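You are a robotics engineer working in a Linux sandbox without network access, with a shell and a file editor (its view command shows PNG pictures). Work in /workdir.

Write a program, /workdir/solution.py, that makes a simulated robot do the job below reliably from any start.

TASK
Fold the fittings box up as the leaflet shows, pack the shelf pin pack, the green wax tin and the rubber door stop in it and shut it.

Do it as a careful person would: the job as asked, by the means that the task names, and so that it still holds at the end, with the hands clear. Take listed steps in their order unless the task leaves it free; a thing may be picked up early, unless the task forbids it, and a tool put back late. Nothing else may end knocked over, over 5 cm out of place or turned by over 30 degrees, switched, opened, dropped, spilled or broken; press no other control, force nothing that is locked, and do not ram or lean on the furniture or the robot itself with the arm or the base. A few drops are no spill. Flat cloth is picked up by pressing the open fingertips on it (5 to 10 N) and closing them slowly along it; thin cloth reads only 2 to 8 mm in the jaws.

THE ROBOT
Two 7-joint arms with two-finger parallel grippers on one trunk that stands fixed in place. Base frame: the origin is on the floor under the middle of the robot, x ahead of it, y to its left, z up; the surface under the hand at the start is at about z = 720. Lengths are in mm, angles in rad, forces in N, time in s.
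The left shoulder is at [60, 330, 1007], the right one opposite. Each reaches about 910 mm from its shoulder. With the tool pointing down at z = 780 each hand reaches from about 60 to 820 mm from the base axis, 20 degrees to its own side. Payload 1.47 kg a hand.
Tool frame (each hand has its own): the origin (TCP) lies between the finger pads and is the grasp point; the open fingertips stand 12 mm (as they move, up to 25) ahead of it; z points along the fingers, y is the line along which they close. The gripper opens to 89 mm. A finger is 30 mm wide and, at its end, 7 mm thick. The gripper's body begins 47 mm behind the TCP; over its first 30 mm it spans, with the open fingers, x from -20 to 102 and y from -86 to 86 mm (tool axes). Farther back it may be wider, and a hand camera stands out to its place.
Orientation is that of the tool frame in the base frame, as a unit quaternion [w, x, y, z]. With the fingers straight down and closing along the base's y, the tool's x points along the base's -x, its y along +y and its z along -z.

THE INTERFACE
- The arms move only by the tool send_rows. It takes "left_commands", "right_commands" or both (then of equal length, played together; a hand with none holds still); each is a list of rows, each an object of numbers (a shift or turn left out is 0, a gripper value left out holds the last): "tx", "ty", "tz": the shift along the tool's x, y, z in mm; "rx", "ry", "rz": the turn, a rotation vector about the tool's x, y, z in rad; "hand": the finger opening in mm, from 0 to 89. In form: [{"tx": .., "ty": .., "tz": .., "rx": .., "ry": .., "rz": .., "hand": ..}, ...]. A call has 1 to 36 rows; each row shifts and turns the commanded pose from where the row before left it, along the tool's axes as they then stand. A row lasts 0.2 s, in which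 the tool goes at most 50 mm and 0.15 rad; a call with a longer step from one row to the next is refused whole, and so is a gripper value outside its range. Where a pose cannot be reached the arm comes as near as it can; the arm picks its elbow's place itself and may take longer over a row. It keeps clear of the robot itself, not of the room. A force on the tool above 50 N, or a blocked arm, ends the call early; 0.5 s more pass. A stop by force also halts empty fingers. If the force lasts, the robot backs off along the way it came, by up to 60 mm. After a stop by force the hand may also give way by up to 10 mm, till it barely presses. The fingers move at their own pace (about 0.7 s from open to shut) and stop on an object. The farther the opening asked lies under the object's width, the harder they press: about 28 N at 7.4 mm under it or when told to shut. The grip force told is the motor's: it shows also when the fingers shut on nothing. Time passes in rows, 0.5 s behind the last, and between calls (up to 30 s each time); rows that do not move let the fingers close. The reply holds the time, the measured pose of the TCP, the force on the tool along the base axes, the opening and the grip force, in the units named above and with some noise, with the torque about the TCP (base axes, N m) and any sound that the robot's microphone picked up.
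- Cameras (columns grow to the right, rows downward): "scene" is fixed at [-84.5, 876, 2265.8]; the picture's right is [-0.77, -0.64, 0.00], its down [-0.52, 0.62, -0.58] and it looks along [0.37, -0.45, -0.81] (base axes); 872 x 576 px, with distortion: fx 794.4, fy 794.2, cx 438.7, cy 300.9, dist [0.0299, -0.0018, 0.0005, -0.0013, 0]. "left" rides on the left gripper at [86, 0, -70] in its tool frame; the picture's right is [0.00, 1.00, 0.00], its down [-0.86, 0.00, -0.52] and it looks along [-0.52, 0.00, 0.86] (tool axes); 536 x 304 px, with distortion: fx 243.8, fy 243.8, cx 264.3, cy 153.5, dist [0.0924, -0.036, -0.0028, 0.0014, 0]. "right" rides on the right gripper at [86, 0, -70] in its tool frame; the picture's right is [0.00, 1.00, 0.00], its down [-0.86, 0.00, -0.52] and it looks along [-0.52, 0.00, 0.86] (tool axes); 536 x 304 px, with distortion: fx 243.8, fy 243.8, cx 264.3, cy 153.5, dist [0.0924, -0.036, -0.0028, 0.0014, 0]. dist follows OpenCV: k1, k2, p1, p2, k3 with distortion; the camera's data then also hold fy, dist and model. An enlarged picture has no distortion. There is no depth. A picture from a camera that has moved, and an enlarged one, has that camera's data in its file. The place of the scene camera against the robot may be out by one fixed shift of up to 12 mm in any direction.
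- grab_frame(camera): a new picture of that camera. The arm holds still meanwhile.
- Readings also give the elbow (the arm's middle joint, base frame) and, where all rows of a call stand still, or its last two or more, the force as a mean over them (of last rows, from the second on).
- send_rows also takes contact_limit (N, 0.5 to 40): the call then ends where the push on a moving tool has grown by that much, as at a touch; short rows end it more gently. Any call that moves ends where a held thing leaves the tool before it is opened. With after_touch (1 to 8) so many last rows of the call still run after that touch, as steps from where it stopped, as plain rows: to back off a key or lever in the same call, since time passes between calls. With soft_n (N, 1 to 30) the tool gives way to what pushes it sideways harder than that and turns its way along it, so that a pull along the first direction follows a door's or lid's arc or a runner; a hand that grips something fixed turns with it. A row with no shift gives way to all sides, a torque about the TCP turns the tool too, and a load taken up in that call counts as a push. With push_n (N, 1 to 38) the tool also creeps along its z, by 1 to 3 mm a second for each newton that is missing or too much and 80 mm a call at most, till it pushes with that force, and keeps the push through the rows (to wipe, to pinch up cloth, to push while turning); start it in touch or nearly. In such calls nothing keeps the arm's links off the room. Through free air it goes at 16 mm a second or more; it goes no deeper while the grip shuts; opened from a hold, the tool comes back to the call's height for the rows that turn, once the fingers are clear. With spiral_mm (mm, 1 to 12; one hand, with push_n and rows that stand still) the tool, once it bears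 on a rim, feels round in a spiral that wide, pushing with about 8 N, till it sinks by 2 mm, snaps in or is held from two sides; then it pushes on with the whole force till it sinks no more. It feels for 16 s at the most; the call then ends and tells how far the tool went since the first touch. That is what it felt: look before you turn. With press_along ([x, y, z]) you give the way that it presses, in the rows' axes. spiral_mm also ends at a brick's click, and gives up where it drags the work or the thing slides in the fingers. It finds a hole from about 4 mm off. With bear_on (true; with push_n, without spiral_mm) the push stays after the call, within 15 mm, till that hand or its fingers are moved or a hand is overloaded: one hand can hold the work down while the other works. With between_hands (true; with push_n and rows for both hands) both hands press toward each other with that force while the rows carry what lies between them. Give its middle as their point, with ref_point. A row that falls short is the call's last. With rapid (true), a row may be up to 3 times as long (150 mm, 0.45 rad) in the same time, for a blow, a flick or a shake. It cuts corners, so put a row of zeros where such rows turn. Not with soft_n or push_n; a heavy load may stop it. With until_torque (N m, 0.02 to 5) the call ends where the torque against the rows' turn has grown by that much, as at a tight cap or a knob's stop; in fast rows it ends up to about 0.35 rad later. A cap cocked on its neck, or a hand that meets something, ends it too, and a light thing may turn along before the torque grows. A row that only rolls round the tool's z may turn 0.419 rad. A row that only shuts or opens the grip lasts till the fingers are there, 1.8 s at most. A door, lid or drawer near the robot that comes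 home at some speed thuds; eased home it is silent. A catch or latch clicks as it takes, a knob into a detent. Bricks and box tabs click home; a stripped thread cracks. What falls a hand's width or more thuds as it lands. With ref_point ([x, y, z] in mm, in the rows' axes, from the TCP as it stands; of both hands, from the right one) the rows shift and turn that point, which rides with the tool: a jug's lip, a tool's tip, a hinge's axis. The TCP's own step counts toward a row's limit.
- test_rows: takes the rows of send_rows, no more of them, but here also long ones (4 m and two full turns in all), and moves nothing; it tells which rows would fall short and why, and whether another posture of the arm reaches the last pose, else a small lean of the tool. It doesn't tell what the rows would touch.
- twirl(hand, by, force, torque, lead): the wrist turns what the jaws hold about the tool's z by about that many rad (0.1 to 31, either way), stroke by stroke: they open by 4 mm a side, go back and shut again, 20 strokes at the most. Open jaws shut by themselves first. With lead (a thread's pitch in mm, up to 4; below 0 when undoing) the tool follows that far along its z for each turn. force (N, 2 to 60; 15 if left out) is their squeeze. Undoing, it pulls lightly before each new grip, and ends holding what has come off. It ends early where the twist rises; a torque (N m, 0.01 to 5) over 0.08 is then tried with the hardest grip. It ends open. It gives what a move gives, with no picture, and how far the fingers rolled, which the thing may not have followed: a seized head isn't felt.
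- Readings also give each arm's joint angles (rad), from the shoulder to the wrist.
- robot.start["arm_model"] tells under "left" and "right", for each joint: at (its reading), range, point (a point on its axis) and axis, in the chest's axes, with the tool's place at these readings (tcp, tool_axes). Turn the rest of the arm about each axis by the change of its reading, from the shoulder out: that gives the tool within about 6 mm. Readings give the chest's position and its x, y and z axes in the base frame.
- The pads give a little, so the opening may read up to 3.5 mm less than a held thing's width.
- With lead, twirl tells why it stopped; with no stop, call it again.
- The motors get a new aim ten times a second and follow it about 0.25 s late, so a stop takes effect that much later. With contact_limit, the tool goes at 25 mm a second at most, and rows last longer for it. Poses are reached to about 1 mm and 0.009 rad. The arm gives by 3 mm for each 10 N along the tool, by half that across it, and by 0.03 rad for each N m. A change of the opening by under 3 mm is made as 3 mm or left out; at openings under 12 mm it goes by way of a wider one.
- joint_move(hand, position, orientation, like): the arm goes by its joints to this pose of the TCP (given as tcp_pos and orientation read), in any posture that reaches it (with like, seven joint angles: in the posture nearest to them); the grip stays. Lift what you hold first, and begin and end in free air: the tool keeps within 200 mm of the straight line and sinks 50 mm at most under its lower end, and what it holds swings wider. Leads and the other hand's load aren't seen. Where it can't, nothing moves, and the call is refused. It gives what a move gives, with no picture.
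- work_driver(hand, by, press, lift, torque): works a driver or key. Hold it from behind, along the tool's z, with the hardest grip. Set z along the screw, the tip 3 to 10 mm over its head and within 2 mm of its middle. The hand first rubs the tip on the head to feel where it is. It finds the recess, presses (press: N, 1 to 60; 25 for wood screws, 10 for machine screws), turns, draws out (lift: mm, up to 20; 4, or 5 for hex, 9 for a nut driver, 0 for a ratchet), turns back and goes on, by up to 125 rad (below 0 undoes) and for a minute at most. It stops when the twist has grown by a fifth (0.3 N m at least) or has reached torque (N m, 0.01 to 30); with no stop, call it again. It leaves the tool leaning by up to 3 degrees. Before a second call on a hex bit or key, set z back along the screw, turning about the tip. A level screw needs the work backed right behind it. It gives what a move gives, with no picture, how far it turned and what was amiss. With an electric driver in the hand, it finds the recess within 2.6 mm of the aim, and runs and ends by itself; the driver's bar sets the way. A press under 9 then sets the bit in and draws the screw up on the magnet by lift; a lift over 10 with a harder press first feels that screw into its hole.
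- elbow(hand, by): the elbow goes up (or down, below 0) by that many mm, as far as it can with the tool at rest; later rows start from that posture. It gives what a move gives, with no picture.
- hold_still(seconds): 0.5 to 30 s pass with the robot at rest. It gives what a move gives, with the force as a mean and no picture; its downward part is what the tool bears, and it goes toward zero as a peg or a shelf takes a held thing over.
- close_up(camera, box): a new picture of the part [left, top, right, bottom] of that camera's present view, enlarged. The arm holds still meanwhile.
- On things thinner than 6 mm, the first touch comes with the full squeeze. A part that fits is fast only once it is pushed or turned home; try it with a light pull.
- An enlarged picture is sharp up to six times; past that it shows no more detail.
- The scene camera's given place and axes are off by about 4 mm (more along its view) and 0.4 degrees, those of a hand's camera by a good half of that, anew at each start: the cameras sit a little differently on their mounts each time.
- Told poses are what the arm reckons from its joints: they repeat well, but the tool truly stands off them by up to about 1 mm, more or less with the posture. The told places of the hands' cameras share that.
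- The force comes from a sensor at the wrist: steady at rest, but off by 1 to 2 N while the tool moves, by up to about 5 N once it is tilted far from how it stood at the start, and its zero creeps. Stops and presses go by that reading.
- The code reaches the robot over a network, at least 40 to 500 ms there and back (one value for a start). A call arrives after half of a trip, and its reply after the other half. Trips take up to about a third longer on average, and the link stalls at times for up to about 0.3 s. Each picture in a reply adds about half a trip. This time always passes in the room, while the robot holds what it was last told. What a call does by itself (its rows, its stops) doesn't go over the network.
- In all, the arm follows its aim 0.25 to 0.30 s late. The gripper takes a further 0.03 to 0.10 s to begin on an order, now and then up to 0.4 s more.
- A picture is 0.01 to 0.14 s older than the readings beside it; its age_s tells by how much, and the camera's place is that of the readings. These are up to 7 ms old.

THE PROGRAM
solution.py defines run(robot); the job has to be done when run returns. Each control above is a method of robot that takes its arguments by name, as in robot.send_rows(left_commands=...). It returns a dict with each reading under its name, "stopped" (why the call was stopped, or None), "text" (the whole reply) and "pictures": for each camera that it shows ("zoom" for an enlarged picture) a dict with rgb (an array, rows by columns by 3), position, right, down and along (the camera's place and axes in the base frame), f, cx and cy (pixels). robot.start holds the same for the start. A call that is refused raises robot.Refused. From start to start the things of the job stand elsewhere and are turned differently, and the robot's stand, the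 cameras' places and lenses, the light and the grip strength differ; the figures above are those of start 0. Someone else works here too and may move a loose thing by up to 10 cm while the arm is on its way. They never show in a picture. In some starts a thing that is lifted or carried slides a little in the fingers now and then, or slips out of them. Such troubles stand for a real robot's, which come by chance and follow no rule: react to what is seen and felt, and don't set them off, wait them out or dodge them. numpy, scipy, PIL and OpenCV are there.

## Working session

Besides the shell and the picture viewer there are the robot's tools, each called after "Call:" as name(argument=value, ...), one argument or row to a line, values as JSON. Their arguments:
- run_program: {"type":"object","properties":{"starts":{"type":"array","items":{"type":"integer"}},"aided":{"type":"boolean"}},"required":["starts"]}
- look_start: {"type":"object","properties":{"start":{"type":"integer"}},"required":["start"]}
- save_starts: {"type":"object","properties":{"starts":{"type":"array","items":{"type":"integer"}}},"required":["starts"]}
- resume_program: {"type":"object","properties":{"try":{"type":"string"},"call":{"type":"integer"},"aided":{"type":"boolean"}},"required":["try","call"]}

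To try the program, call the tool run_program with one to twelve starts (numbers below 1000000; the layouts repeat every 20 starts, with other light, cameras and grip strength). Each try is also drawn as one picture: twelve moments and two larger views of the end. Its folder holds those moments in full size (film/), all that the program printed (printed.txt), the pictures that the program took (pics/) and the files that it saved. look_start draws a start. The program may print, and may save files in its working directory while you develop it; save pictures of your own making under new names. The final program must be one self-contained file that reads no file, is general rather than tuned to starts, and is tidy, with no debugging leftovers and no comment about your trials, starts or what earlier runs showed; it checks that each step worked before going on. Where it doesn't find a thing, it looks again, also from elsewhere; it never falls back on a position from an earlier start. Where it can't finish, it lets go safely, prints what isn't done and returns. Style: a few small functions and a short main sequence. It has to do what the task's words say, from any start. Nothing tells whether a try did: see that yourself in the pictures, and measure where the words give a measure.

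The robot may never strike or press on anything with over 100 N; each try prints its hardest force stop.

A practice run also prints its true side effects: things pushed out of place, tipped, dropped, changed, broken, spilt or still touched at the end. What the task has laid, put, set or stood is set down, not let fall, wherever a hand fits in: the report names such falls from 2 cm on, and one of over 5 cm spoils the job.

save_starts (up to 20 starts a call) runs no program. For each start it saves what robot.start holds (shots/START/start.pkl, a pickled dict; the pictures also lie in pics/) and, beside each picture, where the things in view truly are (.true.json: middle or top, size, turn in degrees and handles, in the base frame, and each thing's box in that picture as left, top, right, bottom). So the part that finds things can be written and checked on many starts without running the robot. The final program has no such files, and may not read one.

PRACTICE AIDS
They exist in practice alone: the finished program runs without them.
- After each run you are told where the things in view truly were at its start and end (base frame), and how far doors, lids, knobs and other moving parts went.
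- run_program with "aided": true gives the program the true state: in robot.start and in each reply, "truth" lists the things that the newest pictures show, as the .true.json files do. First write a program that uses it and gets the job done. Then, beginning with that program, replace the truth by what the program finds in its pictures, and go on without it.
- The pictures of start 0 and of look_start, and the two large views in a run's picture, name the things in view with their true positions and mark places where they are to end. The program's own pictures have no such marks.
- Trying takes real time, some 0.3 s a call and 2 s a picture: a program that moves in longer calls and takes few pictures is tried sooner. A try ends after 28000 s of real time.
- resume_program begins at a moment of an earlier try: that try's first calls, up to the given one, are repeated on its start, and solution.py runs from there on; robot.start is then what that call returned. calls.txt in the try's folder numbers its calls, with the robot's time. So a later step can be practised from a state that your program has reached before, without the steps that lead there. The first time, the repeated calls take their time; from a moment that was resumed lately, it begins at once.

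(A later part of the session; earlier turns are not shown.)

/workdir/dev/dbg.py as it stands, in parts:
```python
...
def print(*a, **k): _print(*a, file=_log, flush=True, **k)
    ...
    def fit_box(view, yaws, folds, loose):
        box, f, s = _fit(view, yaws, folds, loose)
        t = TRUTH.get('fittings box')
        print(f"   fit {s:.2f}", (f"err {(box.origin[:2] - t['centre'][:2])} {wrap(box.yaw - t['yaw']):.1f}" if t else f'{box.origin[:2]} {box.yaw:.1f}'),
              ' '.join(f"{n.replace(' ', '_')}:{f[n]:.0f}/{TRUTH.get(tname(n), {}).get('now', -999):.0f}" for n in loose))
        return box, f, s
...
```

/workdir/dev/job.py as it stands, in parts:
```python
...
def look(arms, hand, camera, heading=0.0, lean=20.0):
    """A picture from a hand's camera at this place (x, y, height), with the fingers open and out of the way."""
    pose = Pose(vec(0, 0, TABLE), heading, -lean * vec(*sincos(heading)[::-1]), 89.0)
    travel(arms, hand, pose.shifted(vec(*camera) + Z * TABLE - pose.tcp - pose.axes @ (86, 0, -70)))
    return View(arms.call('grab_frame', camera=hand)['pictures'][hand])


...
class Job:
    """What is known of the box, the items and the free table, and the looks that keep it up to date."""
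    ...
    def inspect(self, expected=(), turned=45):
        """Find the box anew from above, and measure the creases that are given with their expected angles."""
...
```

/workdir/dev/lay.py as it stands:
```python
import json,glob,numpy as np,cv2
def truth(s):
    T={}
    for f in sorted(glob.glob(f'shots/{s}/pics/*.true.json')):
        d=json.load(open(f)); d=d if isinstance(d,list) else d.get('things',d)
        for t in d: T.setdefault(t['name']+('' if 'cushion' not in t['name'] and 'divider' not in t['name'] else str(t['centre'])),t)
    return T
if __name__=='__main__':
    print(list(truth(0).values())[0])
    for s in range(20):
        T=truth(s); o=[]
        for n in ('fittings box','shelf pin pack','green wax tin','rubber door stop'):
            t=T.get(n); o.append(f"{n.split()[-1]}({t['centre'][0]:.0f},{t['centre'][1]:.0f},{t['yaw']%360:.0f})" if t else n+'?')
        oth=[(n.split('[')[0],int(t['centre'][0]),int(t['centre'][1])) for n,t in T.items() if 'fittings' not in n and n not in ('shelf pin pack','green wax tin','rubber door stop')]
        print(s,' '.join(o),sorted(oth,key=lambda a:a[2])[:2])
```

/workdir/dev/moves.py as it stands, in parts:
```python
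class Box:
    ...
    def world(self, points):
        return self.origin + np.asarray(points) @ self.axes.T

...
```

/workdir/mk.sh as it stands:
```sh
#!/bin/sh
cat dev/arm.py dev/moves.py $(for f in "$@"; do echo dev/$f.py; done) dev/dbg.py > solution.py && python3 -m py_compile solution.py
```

```bash
cd /workdir && cat dev/job.py && cat dev/dbg.py && cat sm.py lg.sh
```

```text
@dataclass
class Item:
    name: str
    colour: str
    length: float
    width: float
    height: float
    spot: tuple     # its place in the box

    def outline(self):
        if self.length > self.width:
            return vec(*[(x * self.length / 2, y * self.width / 2, 0) for x in (-1, 1) for y in (-1, 1)])
        return vec(*[(*sincos(angle), 0) for angle in range(0, 360, 20)]) * self.width / 2


ITEMS = [Item('shelf pin pack', 'yellow', 75, 45, 26, (-42, 0)),
         Item('green wax tin', 'green', 49, 49, 24, (42, -26)),
         Item('rubber door stop', 'black', 41, 41, 30, (42, 32))]
TRAY_PLACE, LID_PLACE = Box(540, -170, 180), Box(530, -20, 180)
LOOKOUTS = [(560, 100), (640, 140), (610, 10), (610, 250), (510, 170), (560, -80)]
GRIP_LEAN, GRIP_HEIGHT, SET_HEADING = 20.0, 13.0, -90.0
SIDES = {'near': 1, 'far': -1}


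def look(arms, hand, camera, heading=0.0, lean=20.0):
    """A picture from a hand's camera at this place (x, y, height), with the fingers open and out of the way."""
    pose = Pose(vec(0, 0, TABLE), heading, -lean * vec(*sincos(heading)[::-1]), 89.0)
    travel(arms, hand, pose.shifted(vec(*camera) + Z * TABLE - pose.tcp - pose.axes @ (86, 0, -70)))
    return View(arms.call('grab_frame', camera=hand)['pictures'][hand])


def stand_by(arms, hand):
    pose = Pose(vec(450, 200 if hand == 'left' else -420, TABLE + 200), 0.0, vec(0, 0), arms.aim[hand].gap)
    if np.linalg.norm(arms.aim[hand].tip - pose.tip) > 20:
        travel(arms, hand, pose)


def let_go(arms):
    """Open a hand that pinches something, and lift both."""
    for hand in HANDS:
        here = arms.measured(hand)
        if here.gap > arms.aim[hand].gap + 1.5:
            arms.move({hand: [replace(here, gap=min(89, here.gap + 15))] * 4})
        release(arms, hand, 150)


def spot_item(view, item, around=(570, 100), within=280):
    """How well the item shows in a view, and its place and turn as a Box."""
    plan = view.plan(item.colour, item.height * 0.7) * np.float32(np.linalg.norm(GRID - around[:2], axis=2) < within)
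    score, *place = match(plan, [item.outline()], range(0, 180, 3) if item.length > item.width else [0])
    return score, Box(*place)


def grip_pose(point, heading, gap, height=GRIP_HEIGHT):
    return Pose(vec(*point[:2], TABLE + height), heading, -GRIP_LEAN * vec(*sincos(heading)[::-1]), gap)


def grip_heading(item, place, free):
    """A heading within reach that puts the fingers across the item and clear of its neighbours."""
    away = (place.origin - SHOULDER['left'])[:2]
    outward = np.degrees(np.arctan2(away[1], away[0]))
    if item.length > item.width:
        return wrap(2 * place.yaw, 2 * (outward - 30)) / 2

    def crowding(heading):
        feet = [[(x, side * (item.width / 2 + y), 0) for x in (-24, 20) for y in (8, 30)] for side in (-1, 1)]
        return 1 - free[draw(free.shape, cells(Box(*place.origin[:2], heading).world(feet))) > 0].mean()

    headings = outward + np.arange(-45 if np.linalg.norm(away) > 660 else -120, 46, 15)
    return min(headings, key=lambda heading: crowding(heading) + abs(heading - SET_HEADING) / 1000)


def pick_up(arms, item, place, free):
    """Close in on an item until two looks agree on where it is, and take it."""
    for _ in range(4):
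        heading, before = grip_heading(item, place, free), place
        travel(arms, 'left', grip_pose(place.origin, heading, 89, 110), 110)
        score, place = spot_item(View(arms.call('grab_frame', camera='left')['pictures']['left']), item, before.origin, 160)
        if score < 0.42:
            raise Trouble(f'the {item.name} is not where it was')
        if np.linalg.norm(place.origin - before.origin) < 18:
            break
    if item.length > item.width:
        heading = wrap(2 * place.yaw, 2 * heading) / 2
    arms.go({'left': [grip_pose(place.origin, heading, item.width + 22, 50)] * 3}, pace=20)
    arms.go({'left': [grip_pose(place.origin, heading, item.width + 22)] * 2}, pace=5, contact_limit=8)
    arms.go({'left': [grip_pose(place.origin, heading, item.width - 6)] * 5})
    if abs(arms.measured('left').gap - item.width + 1) > 3.5:
        raise Trouble(f'the fingers missed the {item.name}')


def set_down(arms, item, point, over):
    """Carry the held item to a point, with its bottom this high over the table, and lower it until it touches."""
    held, height = arms.aim['left'], GRIP_HEIGHT + over
    arms.carrying = True
    try:
        arms.go({'left': [held.raised(TABLE + height), grip_pose(point, SET_HEADING, held.gap, height),
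                          grip_pose(point, SET_HEADING, held.gap, GRIP_HEIGHT + 20)]}, pace=20)
        arms.move({'left': [grip_pose(point, SET_HEADING, held.gap, GRIP_HEIGHT - 6)]}, pace=4, contact_limit=4)
    finally:
        arms.carrying = False
    opened = replace(arms.aim['left'], gap=item.width + 14)
    arms.go({'left': [opened] * 4 + [opened.raised(TABLE + 110)]}, pace=20)


def work_area(box):
    """The part of the table that the blank, the tray and the fingers will sweep."""
    swept = [box.toward(TRAY_PLACE, t).world(corners) for t in np.linspace(0, 1, 8) for corners in panel_corners({})]
    swept += [place.world([(x, y, 0) for x in (-half, half) for y in (front, 100)])
              for place, half, front in ((TRAY_PLACE, 165, -140), (TRAY_PLACE, 35, -260), (LID_PLACE, 110, -85))]
    return cv2.dilate(draw(GRID.shape, map(cells, swept)), disc(8 / CELL)) > 0


def free_spot(free, near):
    room = cv2.distanceTransform(cv2.morphologyEx(np.uint8(free), cv2.MORPH_CLOSE, disc(2)), cv2.DIST_L2, 5) * CELL
    room *= (abs(GRID[..., 0] - 565) < 145) & (GRID[..., 1] > 0)
    best = np.unravel_index(np.argmax(np.minimum(room, 70) - 0.02 * np.linalg.norm(GRID - near[:2], axis=2)), room.shape)
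    if room[best] < 35:
        raise Trouble('there is no room to put things aside')
    return GRID[best]


class Job:
    """What is known of the box, the items and the free table, and the looks that keep it up to date."""

    def __init__(self, robot):
        self.arms, self.box, self.camera_error = Arms(robot), TRAY_PLACE, np.zeros(3)
        self.folds = {name: 0.0 for name in PANELS if name != 'base'}
        self.view, self.places, self.free = None, {}, None

    def inspect(self, expected=(), turned=45):
        """Find the box anew from above, and measure the creases that are given with their expected angles."""
        stand_by(self.arms, 'left')
        for aside in ((0, 0), (0, 0), (30, -90), (-30, 90)):
            x, y = self.box.world((0, 50, 0))[:2] + aside
            self.view = look(self.arms, 'right', (np.clip(x, 520, 600), y, 430))
            self.view.position -= self.camera_error
            yaws = self.box.yaw + np.arange(-turned, turned + 1, 5)
            box, folds, score = fit_box(self.view, yaws, {**self.folds, **dict(expected)}, list(expected))
            if score > 0.45:
                before, self.box, self.folds = self.box, box, folds
                if box.near(before, 60, 180):
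                    return
        raise Trouble('the box is nowhere to be seen')

    def calibrate(self):
        """The camera's error turns with the hand and the blank does not, so a look at a quarter turn tells them apart."""
        for _ in range(3):
            view = look(self.arms, 'right', (*self.box.world((0, -10, 0))[:2], 430), heading=90)
            again = fit_box(view, [self.box.yaw], self.folds, [])[0]
            error = np.linalg.pinv(np.eye(3) - turn(Z, 90)) @ (self.box.origin - again.origin)
            if np.linalg.norm(error) < 14:
                self.camera_error, self.box = error, self.box.shifted(-error)
                return
            self.inspect()
        raise Trouble('the blank does not show in the same place twice')

    def survey(self, items):
        """Look over the table beside the box, from more places while one of these items is missing."""
        stand_by(self.arms, 'right')
        self.free, scores = np.zeros(GRID.shape[:2], bool), {item.name: 0 for item in items}
        for count, lookout in enumerate(LOOKOUTS):
            view = look(self.arms, 'left', (*lookout, 450))
            self.free |= view.plan('table') > 0
            for item in items:
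                score, place = spot_item(view, item)
                if score > scores[item.name]:
                    scores[item.name], self.places[item.name] = score, place
            if count and min(scores.values()) > 0.62:
                return
        if min(scores.values()) < 0.5:
            raise Trouble(f'the {min(scores, key=scores.get)} is nowhere to be seen')

    def work(self, what, action, done, tries=4):
        """Do a step, and do it again while a look afterwards shows that it did not come off."""
        for _ in range(tries):
            try:
                action()
            except Trouble as trouble:
                print(f'Trying to {what}: {trouble}')
                let_go(self.arms)
            if done():
                return
        raise Trouble(f'could not {what}')

    def bend(self, what, action, goals):
        """A step whose outcome is the creases' angles; goals gives each as (least, expected, most)."""
        def done():
            self.inspect({name: goal[1] for name, goal in goals.items()})
            return all(low <= self.folds[name] <= high for name, (low, _, high) in goals.items())

        self.work(what, lambda: action(self.arms, self.box), done)


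def clear_table(job):
    area = work_area(job.box)

    def in_the_way():
        return [item for item in ITEMS if area[draw(area.shape, [cells(job.places[item.name].world(item.outline()))]) > 0].any()]

    def put_aside():
        item = in_the_way()[0]
        spot = free_spot(job.free & ~area, job.places[item.name].origin)
        pick_up(job.arms, item, job.places[item.name], job.free)
        set_down(job.arms, item, spot, 40)

    def clear():
        job.survey(ITEMS)
        return not in_the_way()

    if not clear():
        job.work('make room for folding', put_aside, clear, tries=8)


def place_blank(job):
    def placed():
        job.inspect()
        return job.box.near(TRAY_PLACE, 15, 4.5)

    job.inspect(turned=180)
    clear_table(job)
    if not placed():
        job.work('slide the blank into reach', lambda: drag(job.arms, job.box, TRAY_PLACE), placed)
    job.calibrate()


def raise_side(job, side):
    sx, anyhow = SIDES[side], (-180, -45, 180)

    def action(arms, box):
        hold(arms, 'left', box.stance('left', (-25 * sx, -55, CARD), 180, -25), 30)
        if job.folds[f'{side} side'] < 70:
            fold_flat_panel(arms, 'right', 'left', box, (101.5 * sx, 20), (sx, 0), 45.5, 90, 170, squash=25)
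        set_upright(arms, box, (101.5 * sx, 20), 84)
        release(arms, 'left')

    job.bend(f'raise the {side} side', action, {f'{side} side': (75, 84, 92), f'{side} front ear': anyhow, f'{side} back ear': anyhow})


def fold_ears(job, side):
    sx, inside = SIDES[side], (40, 90, 180)

    def action(arms, box):
        hold(arms, 'left', box.stance('left', (0, -152, CARD), 180, -25), 30)
        for end, sy in (('front', -1), ('back', 1)):
            if job.folds[f'{side} {end} ear'] < 40:
                fold_ear(arms, box, sx, sy)
        set_upright(arms, box, (101.5 * sx, 0), 91)
        release(arms, 'left')

    job.bend(f'fold the {side} ears in', action, {f'{side} side': (86, 90, 100), f'{side} front ear': inside, f'{side} back ear': inside})


def fold_front(job):
    def action(arms, box):
        hold(arms, 'right', box.stance('right', (0, 45, CARD), 180, 25), 30)
        if job.folds['front wall'] < 20:
            felt = fold_flat_panel(arms, 'left', 'right', box, (-25, -121.5), (0, -1), 49.5, 180, 75)
            print('felt', box.local(felt.origin))
            box = felt if felt.near(box, 6, 1) else box
            raise_front(arms, box)
        else:
            travel(arms, 'left', outer_tip(arms, box, -125, 80, 25, 85), 140)
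        roll_front(arms, box)
        press_tabs_home(arms, box)

    anyhow = (-180, 90, 180)
    job.bend('roll the front wall', action, {'front wall': (82, 90, 100), 'wall top': anyhow, 'inner wall': anyhow})
    print('clicks', job.arms.clicks)
    job.folds.update({name: 90 for name in job.folds if re.search('side|ear$|front|top|inner', name)})


def place_tray(job):
    def placed():
        job.inspect()
        return job.box.near(LID_PLACE, 12, 4)

    def slide():
        box, job.box = job.box, LID_PLACE
        slide_tray(job.arms, box, LID_PLACE)

    job.work('slide the tray over', slide, placed)


def raise_wing(job, side):
    sx = SIDES[side]

    def action(arms, box):
        hold(arms, 'left', box.stance('left', (-30 * sx, 140, CARD), 180, -25), 30)
        if job.folds[f'{side} wing'] < 100:
            fold_flat_panel(arms, 'right', 'left', box, (97 * sx, 205), (sx, 0), 38, 90, 170, squash=10)
        set_upright(arms, box, (97 * sx, 205), 94)
        release(arms, 'left')

    job.bend(f'raise the {side} wing', action, {f'{side} wing': (84, 93, 120)})


def fold_flap(job):
    def action(arms, box):
        hold(arms, 'left', box.stance('left', (0, 135, CARD), 180, -25), 30)
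        fold_flat_panel(arms, 'right', 'left', box, (0, 265), (0, 1), 36, 180, 105, push=18)
        release(arms, 'left')

    job.bend('fold the flap', action, {'flap': (35, 60, 90)})


def pack(job, item):
    def action():
        job.survey([item])
        pick_up(job.arms, item, job.places[item.name], job.free)
        set_down(job.arms, item, job.box.world((*item.spot, 0)), 58)

    def done():
        job.inspect()
        score, place = spot_item(job.view, item, job.box.origin)
        return score > 0.45 and (abs(job.box.local(place.origin)[:2]) < (80, 55)).all()

    job.work(f'pack the {item.name}', action, done)


def shut(job):
    arms, box = job.arms, job.box
    hold(arms, 'left', box.stance('left', (-40, -70.5, 48), 180, -30), 28)
    crease_back_wall(arms, box)
    shut_lid(arms, box)
    stand_by(arms, 'left')
    arms.call('hold_still', seconds=5)
    look(arms, 'right', (530, -280, 220), -90, -15)
    look(arms, 'right', (530, -20, 430))


def run(robot):
    job = Job(robot)
    place_blank(job)
    for side in SIDES:
        raise_side(job, side)
    for side in SIDES:
        fold_ears(job, side)
    fold_front(job)
    place_tray(job)
    for side in SIDES:
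        raise_wing(job, side)
    fold_flap(job)
    for item in ITEMS:
        pack(job, item)
    shut(job)


# ---------------- development only ----------------
import sys, json, pickle
_log = open('log.txt', 'w')
_print = print
def print(*a, **k): _print(*a, file=_log, flush=True, **k)
np.set_printoptions(precision=1, suppress=True, linewidth=220)
MODEL = {'left': {'at': [0.68801, -0.26267, -0.24958, 2.12476, -0.0672, 1.27252, -2.67507], 'range': [[-3.05433, 3.05433], [-2.02458, 2.05949], [-3.05433, 3.05433], [-0.05236, 3.15905], [-3.05433, 3.05433], [-1.65806, 3.10669], [-3.05433, 3.05433]], 'point': [[60.0, 330.0, 0.0], [60.0, 330.0, 0.0], [1.2, 378.3, 282.9], [47.4, 357.1, 296.2], [362.5, 204.4, 269.4], [362.5, 204.4, 269.4], [430.3, 170.2, 172.4]], 'axis': [[0.0, 0.0, -1.0], [0.635, 0.7725, 0.0], [0.2006, -0.1649, -0.9657], [0.431, 0.9001, -0.0641], [-0.8537, 0.4298, 0.294], [0.4497, 0.8932, 0.0001], [0.0001, -0.0001, 1.0]], 'slides': [False, False, False, False, False, False, False], 'tcp': [430.3, 170.2, 22.6], 'tool_axes': [[-1.0, -0.0001, 0.0001], [-0.0001, 1.0, 0.0001], [-0.0001, 0.0001, -1.0]]}, 'right': {'at': [1.47533, -0.43825, -0.86446, 2.01638, -0.33179, 1.42558, -2.43386], 'range': [[-3.05433, 3.05433], [-2.02458, 2.05949], [-3.05433, 3.05433], [-0.05236, 3.15905], [-3.05433, 3.05433], [-1.65806, 3.10669], [-3.05433, 3.05433]], 'point': [[60.0, -330.0, 0.0], [60.0, -330.0, 0.0], [48.1, -453.8, 265.3], [90.8, -426.9, 279.8], [372.5, -218.5, 303.7], [372.5, -218.5, 303.7], [430.4, -168.9, 207.0]], 'axis': [[0.0, 0.0, 1.0], [-0.9954, 0.0954, 0.0], [-0.0405, -0.4224, 0.9055], [-0.5804, 0.7476, 0.3228], [0.7513, 0.6445, -0.1418], [-0.651, 0.759, 0.0003], [0.0021, 0.0022, -1.0]], 'slides': [False, False, False, False, False, False, False], 'tcp': [430.7, -168.5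, 57.2], 'tool_axes': [[-1.0, -0.0012, -0.0021], [-0.0012, 1.0, 0.0022], [0.0021, 0.0022, -1.0]]}}
TRUTH, SHOWN, NCALL, BASE = {}, {}, [0], [0]
def _note(r):
    for t in r.get('truth') or []: TRUTH[t['name']] = t
def tbox():
    t = TRUTH['fittings box']
    return Box(*t['centre'][:2], t['yaw'])
def ang(n): return TRUTH['fittings box ' + n]['now']
def angles():
    out = []
    for k, t in sorted(TRUTH.items()):
        if 'now' in t and 'fittings' in k and abs(t['now'] - SHOWN.get(k, 0)) > 0.7:
            SHOWN[k] = t['now']
            out.append(f"{k[13:].replace('right ', 'R').replace('left ', 'L').replace(' ', '_')}={t['now']:.0f}")
    for k in ('fittings box', 'shelf pin pack', 'green wax tin', 'rubber door stop'):
        if k in TRUTH:
            t = TRUTH[k]; v = (*map(int, t['centre']), int(t['yaw'] % 360), t['tilt'])
            if k not in SHOWN or max(abs(p - q) for p, q in zip(v, SHOWN[k])) > 1:
                SHOWN[k] = v; out.append(f"{k.split()[-1]}={v}".replace(' ', ''))
    return ' '.join(out)
_init, _call = Arms.__init__, Arms.call
def init(self, robot):
    robot.start.setdefault('arm_model', MODEL)
    _note(robot.start); _init(self, robot)
def call(self, control, **kw):
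    r = _call(self, control, **kw); _note(r); NCALL[0] += 1
    f, names = sys._getframe(1), []
    while f and f.f_code.co_name != 'run':
        if 'self' not in f.f_locals and f.f_code.co_name not in ('attempt', '<lambda>', '<listcomp>', '<dictcomp>'): names.append(f'{f.f_code.co_name}:{f.f_lineno}')
        f = f.f_back
    s = f"[{NCALL[0] + BASE[0]}] {'<'.join(names[:2])} "
    if control in ('grab_frame', 'close_up'):
        json.dump(TRUTH, open(f'truth_{NCALL[0] + BASE[0]:03d}.json', 'w')); s += control
    else:
        box = tbox() if 'fittings box' in TRUTH else Box(540, -170, 180)
        for h in HANDS:
            if h + '_commands' in kw or kw.get('hand') == h or np.linalg.norm(self.force(h)) > 3:
                m = self.measured(h); F = box.axes.T @ self.force(h); p = box.local(m.tip)
                s += f"{h[0].upper()}({p[0]:.0f},{p[1]:.0f},{p[2]:.1f}) F({F[0]:.0f},{F[1]:.0f},{F[2]:.0f}) " + (f"w{m.gap:.1f} " if m.gap > 0.5 else '')
    print(s, angles(), ('STOP ' + r['stopped'][:110]) if r.get('stopped') else '')
    for l in r['text'].split('\n'):
        if re.search('sound|click|thud|heard|crack|short', l) and 'truth' not in l: print('   >>', l[:200])
    return r
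Arms.__init__, Arms.call = init, call
def resume_sync(a):
    for h in HANDS:
        if np.linalg.norm(a.force(h)) > 4: a.aim[h] = a.pushing(h, a.aim[h], -a.force(h))
if 'fit_box' in globals():
    _fit, _spot, _match = fit_box, spot_item, match
    def tname(n): return 'fittings box ' + n.replace('near', 'right').replace('far', 'left').replace('wing', 'lid wing').replace('flap', 'lid flap')
    def fit_box(view, yaws, folds, loose):
        box, f, s = _fit(view, yaws, folds, loose)
        t = TRUTH.get('fittings box')
        print(f"   fit {s:.2f}", (f"err {(box.origin[:2] - t['centre'][:2])} {wrap(box.yaw - t['yaw']):.1f}" if t else f'{box.origin[:2]} {box.yaw:.1f}'),
              ' '.join(f"{n.replace(' ', '_')}:{f[n]:.0f}/{TRUTH.get(tname(n), {}).get('now', -999):.0f}" for n in loose))
        return box, f, s
    LAST = [None]
    def match(*a, **k):
        LAST[0] = _match(*a, **k); return LAST[0]
    def spot_item(view, item, *a):
        r = _spot(view, item, *a); s, x, y, yaw = LAST[0]; t = TRUTH.get(item.name)
        print(f"   spot {item.name.split()[-1]} {s:.2f}", (f"err {vec(x, y) - t['centre'][:2]}" + (f" {wrap(2 * (yaw - t['yaw'])) / 2:.0f}" if item.length > item.width else '')) if t else (x, y, yaw)) if s > 0.4 else None
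        return r
import sys,glob,re,os
ds=sorted(glob.glob('runs/*')); last=ds[-1].split('/')[1][:3]
pat=sys.argv[1] if len(sys.argv)>1 else last
for d in sorted(glob.glob(f'runs/{pat}*')):
    print('#',d); cur={}; mx={}; out=[]
    for l in open(d+'/log.txt'):
        for k,v in re.findall(r'(\w+)=(\S+)',l):
            cur[k]=v
            try: mx[k]=max(mx.get(k,-999),float(v))
            except ValueError: pass
        if 'grab_frame' in l:
            out.append(re.match(r'\[\d+\]',l).group(0)+' '+' '.join(f"{k}={v}"+(f"^{mx[k]:.0f}" if k in mx and mx[k]>float(v)+3 else '') for k,v in cur.items())); cur={}; mx={}
        elif l.startswith('   '): out[-1]+=' |'+l.strip()
        elif not l.startswith('[') or ('STOP' in l and 'left the tool' not in l and 'as much as was asked' not in l): out.append(l.strip()[:200])
    print('\n'.join(out), cur or '')
    print(''.join(open(d+'/printed.txt').readlines()[-1:]))
#!/bin/sh
for d in $(ls -d runs/* | tail -${1:-1}); do echo $d; cat $d/log.txt; tail -n 12 $d/printed.txt; done
```

```bash
cd /workdir && grep -v "travel:\|stand_by" runs/063_start7/log.txt | sed -n '/^\[19[0-9]\]/,/^\[24[0-9]\]/p' | cut -c1-220
```

```text
[190] fold_ear:406<action:927 L(-2,-153,3.3) F(0,-0,29) R(-146,78,11.6) F(-0,-0,0)   
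[191] fold_ear:407<action:927 L(-2,-153,3.3) F(-0,-0,29) R(-99,44,21.8) F(1,-0,0) w12.0  Lback_ear=170 Lside=86 
[192] fold_ear:409<action:927 L(-2,-153,3.3) F(-0,-0,29) R(-111,93,75.3) F(0,0,-0) w49.6  Lback_ear=90 Lside=82 
[196] set_upright:377<action:928 L(-2,-153,3.3) F(0,-0,29) R(-101,-0,14.5) F(3,1,1) w2.9  Lside=91 
[197] set_upright:378<action:928 L(-2,-153,3.3) F(-0,-0,29) R(-102,-0,67.0) F(-0,0,-0) w30.0   
[198] release:287<action:929 L(-3,-154,115.2) F(0,-1,-0)   
[204] look:709<fold_ears:931 grab_frame  
   fit 0.85 err [1.4 1.6] -0.6 far_side:92/91 far_front_ear:91/90 far_back_ear:90/90
[207] hold:280<action:936 R(-1,43,12.3) F(-1,-0,0)   
[208] hold:281<action:936 R(-1,43,4.1) F(1,1,10)   
[209] press:273<hold:282 R(-1,43,3.6) F(0,1,26)   
[210] press:273<hold:282 R(-1,43,3.4) F(2,2,31)   
[211] press:273<hold:282 R(-1,43,3.5) F(0,0,30)   
[214] fold_flat_panel:336<action:938 L(-29,-185,7.2) F(0,-0,-1) R(-1,43,3.5) F(1,1,30)   
[215] fold_flat_panel:338<action:938 L(-29,-185,-0.1) F(1,-1,5) R(-1,43,3.5) F(0,1,31)   
[216] fold_flat_panel:343<action:938 L(-29,-180,0.0) F(1,-7,5) R(-1,43,3.5) F(0,1,30)   
[217] fold_flat_panel:344<action:938 L(-29,-179,0.1) F(0,-13,4) R(-1,43,3.5) F(-0,7,31)   
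[218] fold_flat_panel:350<action:938 L(-26,-180,0.1) F(2,-16,5) R(-2,43,3.4) F(-0,7,31)   
[219] fold_flat_panel:353<action:938 L(-27,-168,30.4) F(1,-16,8) R(-2,43,3.4) F(0,8,31)  inner_wall=23 wall_top=16 
[220] fold_flat_panel:354<action:938 L(-27,-145,45.3) F(2,-7,13) R(-1,43,3.5) F(-0,2,30)  inner_wall=65 wall_top=10 box=(539,-182,721,183,0) 
[221] fold_flat_panel:362<action:938 L(-25,-191,14.1) F(0,0,-0) R(-1,43,3.5) F(1,2,31)  inner_wall=31 wall_top=3 
felt [ 0.  -0.7 -0.1]
[222] raise_front:427<action:941 L(-25,-188,5.3) F(-0,0,0) R(-1,43,3.5) F(0,2,31)   
[223] raise_front:428<action:941 L(-24,-84,58.5) F(1,-3,2) R(-1,43,3.5) F(-0,2,31)  front_wall=79 inner_wall=40 wall_top=8 
[224] raise_front:429<action:941 L(-25,-77,61.0) F(-1,-1,3) R(-1,43,3.5) F(0,2,31)  front_wall=88 wall_top=7 
[225] raise_front:430<action:941 L(-26,-75,54.1) F(2,-3,39) R(-1,43,3.6) F(-1,2,29)  front_wall=91 inner_wall=46 Lfront_ear=96 Rfront_ear=96 wall_top=17 
[226] raise_front:431<action:941 L(-25,-91,98.1) F(-0,0,1) w85.2 R(-1,43,3.5) F(0,2,31)  front_wall=51 inner_wall=31 Lfront_ear=90 Rfront_ear=89 wall_top=5 
[227] roll_front:454<action:944 L(-24,-99,64.3) F(-1,0,0) w85.2 R(-1,43,3.5) F(0,2,31)   
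[228] roll_front:455<action:944 L(-25,-57,50.0) F(2,-11,1) w88.0 R(-1,43,3.5) F(0,2,31)  front_wall=58 inner_wall=36 wall_top=4 
[229] roll_front:456<action:944 L(-26,-68,28.8) F(0,-7,10) w34.0 R(-2,43,3.6) F(-0,5,31)  front_wall=73 inner_wall=22 wall_top=-3 box=(540,-184,721,182,0) 
[230] roll_front:458<action:944 L(-25,-77,27.7) F(1,1,10) w3.1 R(-2,43,3.6) F(-0,4,31)  front_wall=90 inner_wall=0 wall_top=-1 
[231] release:287<press_tabs_home:463 L(-25,-76,27.5) F(2,-0,10) w2.9 R(0,42,115.2) F(0,-0,0)  box=(542,-185,722,183,0) 
Trying to roll the front wall: stopped in row 3 (right hand): the force on the tool passed its limit at 50 N (the readings are from after the stop); the commanded pose is now the measured one
[234] let_go:723<fold_front:948 L(-26,-98,26.8) F(-0,0,-0) w18.0  front_wall=61 inner_wall=16 wall_top=0 box=(542,-207,722,182,0) 
[235] release:287<let_go:724 L(-23,-108,149.6) F(0,0,-0) w18.0  front_wall=51 box=(543,-217,722,181,0) 
[236] let_go:723<fold_front:948 R(79,-109,95.4) F(-0,-0,-0) w20.8   
[237] release:287<let_go:724 R(79,-109,149.0) F(0,0,-0) w20.8   
[242] look:709<fold_front:948 grab_frame  
```

```bash
cd /workdir && grep -v "travel:\|stand_by" runs/063_start8/log.txt | sed -n '/^\[15[0-9]\]/,$p' | cut -c1-220; ls runs/063_start7 runs/063_start7/film | head -50
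```

```text
[150] release:287<action:929 L(3,-153,114.8) F(0,0,-0)   
[156] look:709<fold_ears:931 grab_frame  
   fit 0.83 err [-2.   0.6] 0.4 far_side:92/91 far_front_ear:90/89 far_back_ear:90/89
[159] hold:280<action:936 R(1,45,12.7) F(0,-0,0)   
[160] hold:281<action:936 R(2,44,3.7) F(1,1,10)   
[161] press:273<hold:282 R(2,44,3.2) F(0,2,26)   
[162] press:273<hold:282 R(2,44,3.2) F(0,1,30)   
[165] fold_flat_panel:336<action:938 L(-22,-184,5.9) F(-0,0,-0) R(2,44,3.2) F(0,1,30)   
[166] fold_flat_panel:338<action:938 L(-22,-185,0.5) F(1,-2,6) R(2,44,3.2) F(0,1,30)   
[167] fold_flat_panel:343<action:938 L(-22,-178,0.5) F(1,-4,5) R(2,44,3.2) F(0,1,30)   
[168] fold_flat_panel:344<action:938 L(-22,-177,0.6) F(0,-12,3) R(2,44,3.3) F(-0,6,31)   
[169] fold_flat_panel:350<action:938 L(-22,-176,0.5) F(2,-16,5) R(2,44,3.3) F(-0,6,31)   
[170] fold_flat_panel:353<action:938 L(-22,-164,31.3) F(1,-14,6) R(2,45,3.2) F(1,8,32)  inner_wall=23 wall_top=20 
[171] fold_flat_panel:354<action:938 L(-22,-141,44.5) F(3,-6,11) R(2,44,3.3) F(-0,1,30)  inner_wall=65 wall_top=15 
[172] fold_flat_panel:362<action:938 L(-22,-188,15.5) F(0,0,0) R(2,44,3.3) F(0,1,31)  inner_wall=28 wall_top=5 
felt [-0.   1.   0.5]
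[173] raise_front:427<action:941 L(-22,-184,6.4) F(0,-0,0) R(2,44,3.3) F(0,2,30)   
[174] raise_front:428<action:941 L(-22,-81,58.8) F(1,-3,2) R(2,44,3.3) F(0,1,30)  front_wall=83 inner_wall=37 wall_top=10 
[175] raise_front:429<action:941 L(-22,-73,61.9) F(-0,-2,4) R(2,44,3.3) F(-0,1,30)  front_wall=90 
[176] raise_front:430<action:941 L(-22,-73,48.3) F(2,-2,32) R(2,44,3.4) F(-1,1,29)  front_wall=80 inner_wall=32 wall_top=84 
[177] raise_front:431<action:941 L(-23,-87,97.6) F(0,-0,0) w85.1 R(2,44,3.3) F(0,1,30)  front_wall=50 wall_top=43 
[178] roll_front:454<action:944 L(-23,-96,65.0) F(0,-0,0) w85.1 R(2,44,3.3) F(0,1,30)   
[179] roll_front:455<action:944 L(-23,-49,51.7) F(0,-6,-0) w86.4 R(2,44,3.3) F(0,1,30)  front_wall=85 
[180] roll_front:456<action:944 L(-22,-61,25.6) F(0,-5,5) w34.4 R(3,44,3.3) F(-0,1,30)  front_wall=90 inner_wall=50 Lfront_ear=90 wall_top=76 
[181] roll_front:458<action:944 L(-22,-74,21.9) F(3,-2,4) w9.1 R(3,44,3.3) F(-1,1,30)  inner_wall=110 wall_top=70 
[182] release:287<press_tabs_home:463 R(5,45,115.2) F(-0,0,-0)  box=(546,-167,722,180,0) 
[185] hold:280<press_tabs_home:464 L(-21,-73,21.8) F(-0,0,3) w9.1 R(78,-74,60.7) F(-0,0,1)   
[186] hold:281<press_tabs_home:464 L(-21,-73,21.8) F(1,-0,5) w9.1 R(77,-73,50.5) F(-1,-1,6)   
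[187] press:273<hold:282 L(-22,-73,21.6) F(-1,1,4) w9.1 R(78,-73,49.7) F(3,2,28)  inner_wall=108 wall_top=73 
[188] press:273<hold:282 L(-22,-73,21.6) F(-1,1,3) w9.1 R(78,-73,49.5) F(1,0,28)  front_wall=90 inner_wall=106 wall_top=74 
[189] press_tabs_home:466<action:945 L(-20,-74,18.9) F(0,-0,0) w30.4 R(78,-72,48.3) F(0,0,26)  inner_wall=91 wall_top=88 
   >> heard: click, click
[190] press:273<press_tabs_home:467 R(78,-72,48.0) F(0,0,32)  inner_wall=88 wall_top=91 
[191] press:273<press_tabs_home:467 R(78,-72,47.9) F(0,0,35)  inner_wall=87 wall_top=92 
[192] press_tabs_home:468<action:945 L(-20,-73,109.6) F(0,-0,0) w30.4 R(77,-72,47.9) F(1,1,36)  front_wall=90 
[193] release:287<press_tabs_home:469 R(78,-72,115.0) F(0,0,-0)  front_wall=89 
[199] look:709<fold_front:948 grab_frame  
   fit 0.78 err [-2.  1.] 0.9 front_wall:90/89 wall_top:90/92 inner_wall:90/87
clicks 2
[202] slide_tray:478<slide:960 L(2,-73,115.7) F(-0,0,0) w27.5  inner_wall=89 wall_top=90 box=(532,-21,722,180,0) 
[207] look:709<placed:955 grab_frame  
   fit 0.79 err [-3.   0.6] 0.5 
   >> left hand out of reach, approached as far as the arm can: row 10 (row 10: the arm would meet the other arm; short by 24.0 mm and 0.035 rad)
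Trying to raise the near wing: the left hand cannot reach [ 560. -160.  746.]
[209] let_go:723<raise_wing:975 L(20,-18,152.1) F(-0,-0,0) w25.6   
[210] release:287<let_go:724 L(20,-18,159.9) F(0,0,0) w25.6   
[211] release:287<let_go:724 R(55,49,331.9) F(-0,0,-0) w88.8   
[216] look:709<raise_wing:975 grab_frame  
   fit 0.71 err [-3.   0.6] 0.3 near_wing:-8/0
   >> left hand out of reach, approached as far as the arm can: row 10 (row 10: the arm would meet the other arm; short by 24.0 mm and 0.035 rad)
Trying to raise the near wing: the left hand cannot reach [ 560. -160.  746.]
[218] let_go:723<raise_wing:975 L(21,-19,150.7) F(0,0,0) w25.3   
[219] release:287<let_go:724 L(20,-19,159.2) F(0,-0,0) w25.3   
[220] release:287<let_go:724 R(55,49,331.3) F(-0,0,-0) w88.8   
[225] look:709<raise_wing:975 grab_frame  
   fit 0.70 err [-2.6  0.6] 0.4 near_wing:-2/0
   >> left hand out of reach, approached as far as the arm can: row 10 (row 10: the arm would meet the other arm; short by 24.0 mm and 0.035 rad)
Trying to raise the near wing: the left hand cannot reach [ 560. -160.  746.]
[227] let_go:723<raise_wing:975 L(20,-19,151.6) F(0,-0,0) w23.7   
[228] release:287<let_go:724 L(20,-19,159.6) F(-0,-0,0) w23.7   
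[229] release:287<let_go:724 R(56,50,331.7) F(0,0,-0) w88.8   
[234] look:709<raise_wing:975 grab_frame  
   fit 0.71 err [-3.   0.6] 0.4 near_wing:-1/0
   >> left hand out of reach, approached as far as the arm can: row 10 (row 10: the arm would meet the other arm; short by 24.0 mm and 0.035 rad)
Trying to raise the near wing: the left hand cannot reach [ 560. -160.  746.]
[236] let_go:723<raise_wing:975 L(21,-18,151.7) F(-0,-0,0) w23.2   
[237] release:287<let_go:724 L(20,-18,160.0) F(-0,-0,0) w23.7   
[238] release:287<let_go:724 R(55,49,330.9) F(0,0,-0) w88.8   
[243] look:709<raise_wing:975 grab_frame  
   fit 0.70 err [-3.   0.6] 0.4 near_wing:-3/0
runs/063_start7:
calls.txt
film
film.png
log.txt
pics
printed.txt
solution.py
truth_005.json
truth_010.json
truth_013.json
truth_016.json
truth_026.json
truth_029.json
truth_032.json
truth_042.json
truth_045.json
truth_050.json
truth_067.json
truth_084.json
truth_087.json
truth_115.json
truth_146.json
truth_175.json
truth_204.json
truth_242.json
truth_290.json
truth_336.json
truth_344.json
truth_353.json
truth_362.json
truth_371.json
truth_380.json

runs/063_start7/film:
00_0s.png
01_35s.png
02_57s.png
03_97s.png
04_146s.png
05_215s.png
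06_272s.png
07_383s.png
08_532s.png
09_694s.png
10_777s.png
11_897s.png
```

```bash
cd /workdir && cat > dev/e.py <<'EOF'


def run(robot):
    job = Job(robot)
    job.inspect(turned=180)
    for heading, lean, h in ((0, 20, 430), (180, 20, 430), (180, 20, 380), (0, 20, 380)):
        try:
            view = look(job.arms, 'right', (*job.box.world((0, 50, 0))[:2], h), heading=heading, lean=lean)
            fit_box(view, [job.box.yaw], job.folds, [])
        except Trouble as t:
            print(t)
EOF
./mk.sh see job e && python3 dev/lay.py | head -24
```

```text
{'name': 'fittings box', 'centre': [583.0, -12.0, 722.0], 'size': [203.0, 153.0, 3.0], 'yaw': -151.0, 'tilt': 0, 'foot_top_z': [720.0, 723.0], 'box': [-11, 71, 82, 186]}
0 box(583,-12,209) pack(444,225,140) tin(554,244,333) stop(631,231,260) [('watch cushion', 513, 420), ('watch cushion', 433, 420)]
1 box(538,-135,203) pack(634,244,9) tin(458,93,343) stop(559,119,356) [('watch cushion', 433, 370), ('watch cushion', 513, 370)]
2 box(546,-156,222) pack(526,167,266) tin(596,117,168) stop(706,105,51) [('watch cushion', 433, 320), ('watch cushion', 513, 320)]
3 box(575,-118,167) pack(508,137,55) tin(618,196,175) stop(671,111,129) [('watch cushion', 513, 320), ('watch cushion', 433, 320)]
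4 box(555,-185,179) pack(597,177,134) tin(422,172,300) stop(457,62,137) [('watch cushion', 513, 320), ('watch cushion', 433, 320)]
5 box(606,-271,213) pack(453,151,316) tin(508,-48,109) stop(540,103,329) [('watch cushion', 513, 270), ('watch cushion', 433, 270)]
6 box(570,-200,138) pack(466,224,266) tin(495,107,203) stop(605,175,129) []
7 box(529,-193,206) pack(536,47,252) tin(590,141,277) stop(423,-34,11) [('watch cushion', 593, 220), ('ring pad', 673, 220)]
8 box(563,-130,188) pack(653,256,158) tin(443,236,208) stop(737,77,216) [('watch cushion', 433, 420)]
9 box(549,-128,218) pack(640,123,145) tin(544,151,338) stop(432,158,213) [('watch cushion', 433, 370), ('watch cushion', 513, 370)]
10 box(585,-53,194) pack(443,193,151) tin(627,265,248) stop(700,134,247) [('watch cushion', 433, 370), ('watch cushion', 513, 370)]
11 box(555,-116,204) pack(438,127,346) tin(625,112,50) stop(528,71,77) [('watch cushion', 433, 270), ('watch cushion', 513, 270)]
12 box(550,-233,177) pack(697,147,344) tin(442,46,243) stop(620,56,173) [('watch cushion', 433, 220), ('watch cushion', 513, 220)]
13 box(526,-115,211) pack(468,147,344) tin(601,111,359) stop(663,174,178) [('watch cushion', 513, 320), ('watch cushion', 433, 320)]
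14 box(567,-125,167) pack(667,194,146) tin(421,196,324) stop(545,135,40) [('watch cushion', 433, 320), ('watch cushion', 513, 320)]
15 box(592,-46,193) pack(488,175,3) tin(695,179,252) stop(739,300,87) [('watch cushion', 483, 420), ('watch cushion', 563, 420)]
16 box(592,-165,193) pack(422,158,59) tin(619,153,218) stop(621,244,327) [('watch cushion', 433, 320), ('watch cushion', 513, 320)]
17 box(563,-133,193) pack(563,199,195) tin(697,119,305) stop(479,114,163) [('watch cushion', 433, 270), ('watch cushion', 513, 270)]
18 box(608,-254,224) pack(568,54,164) tin(425,180,332) stop(728,185,208) [('watch cushion', 513, 270), ('watch cushion', 433, 270)]
19 box(608,-225,199) pack(480,125,52) tin(459,9,209) stop(673,178,243) [('watch cushion', 513, 270), ('watch cushion', 593, 270)]
```

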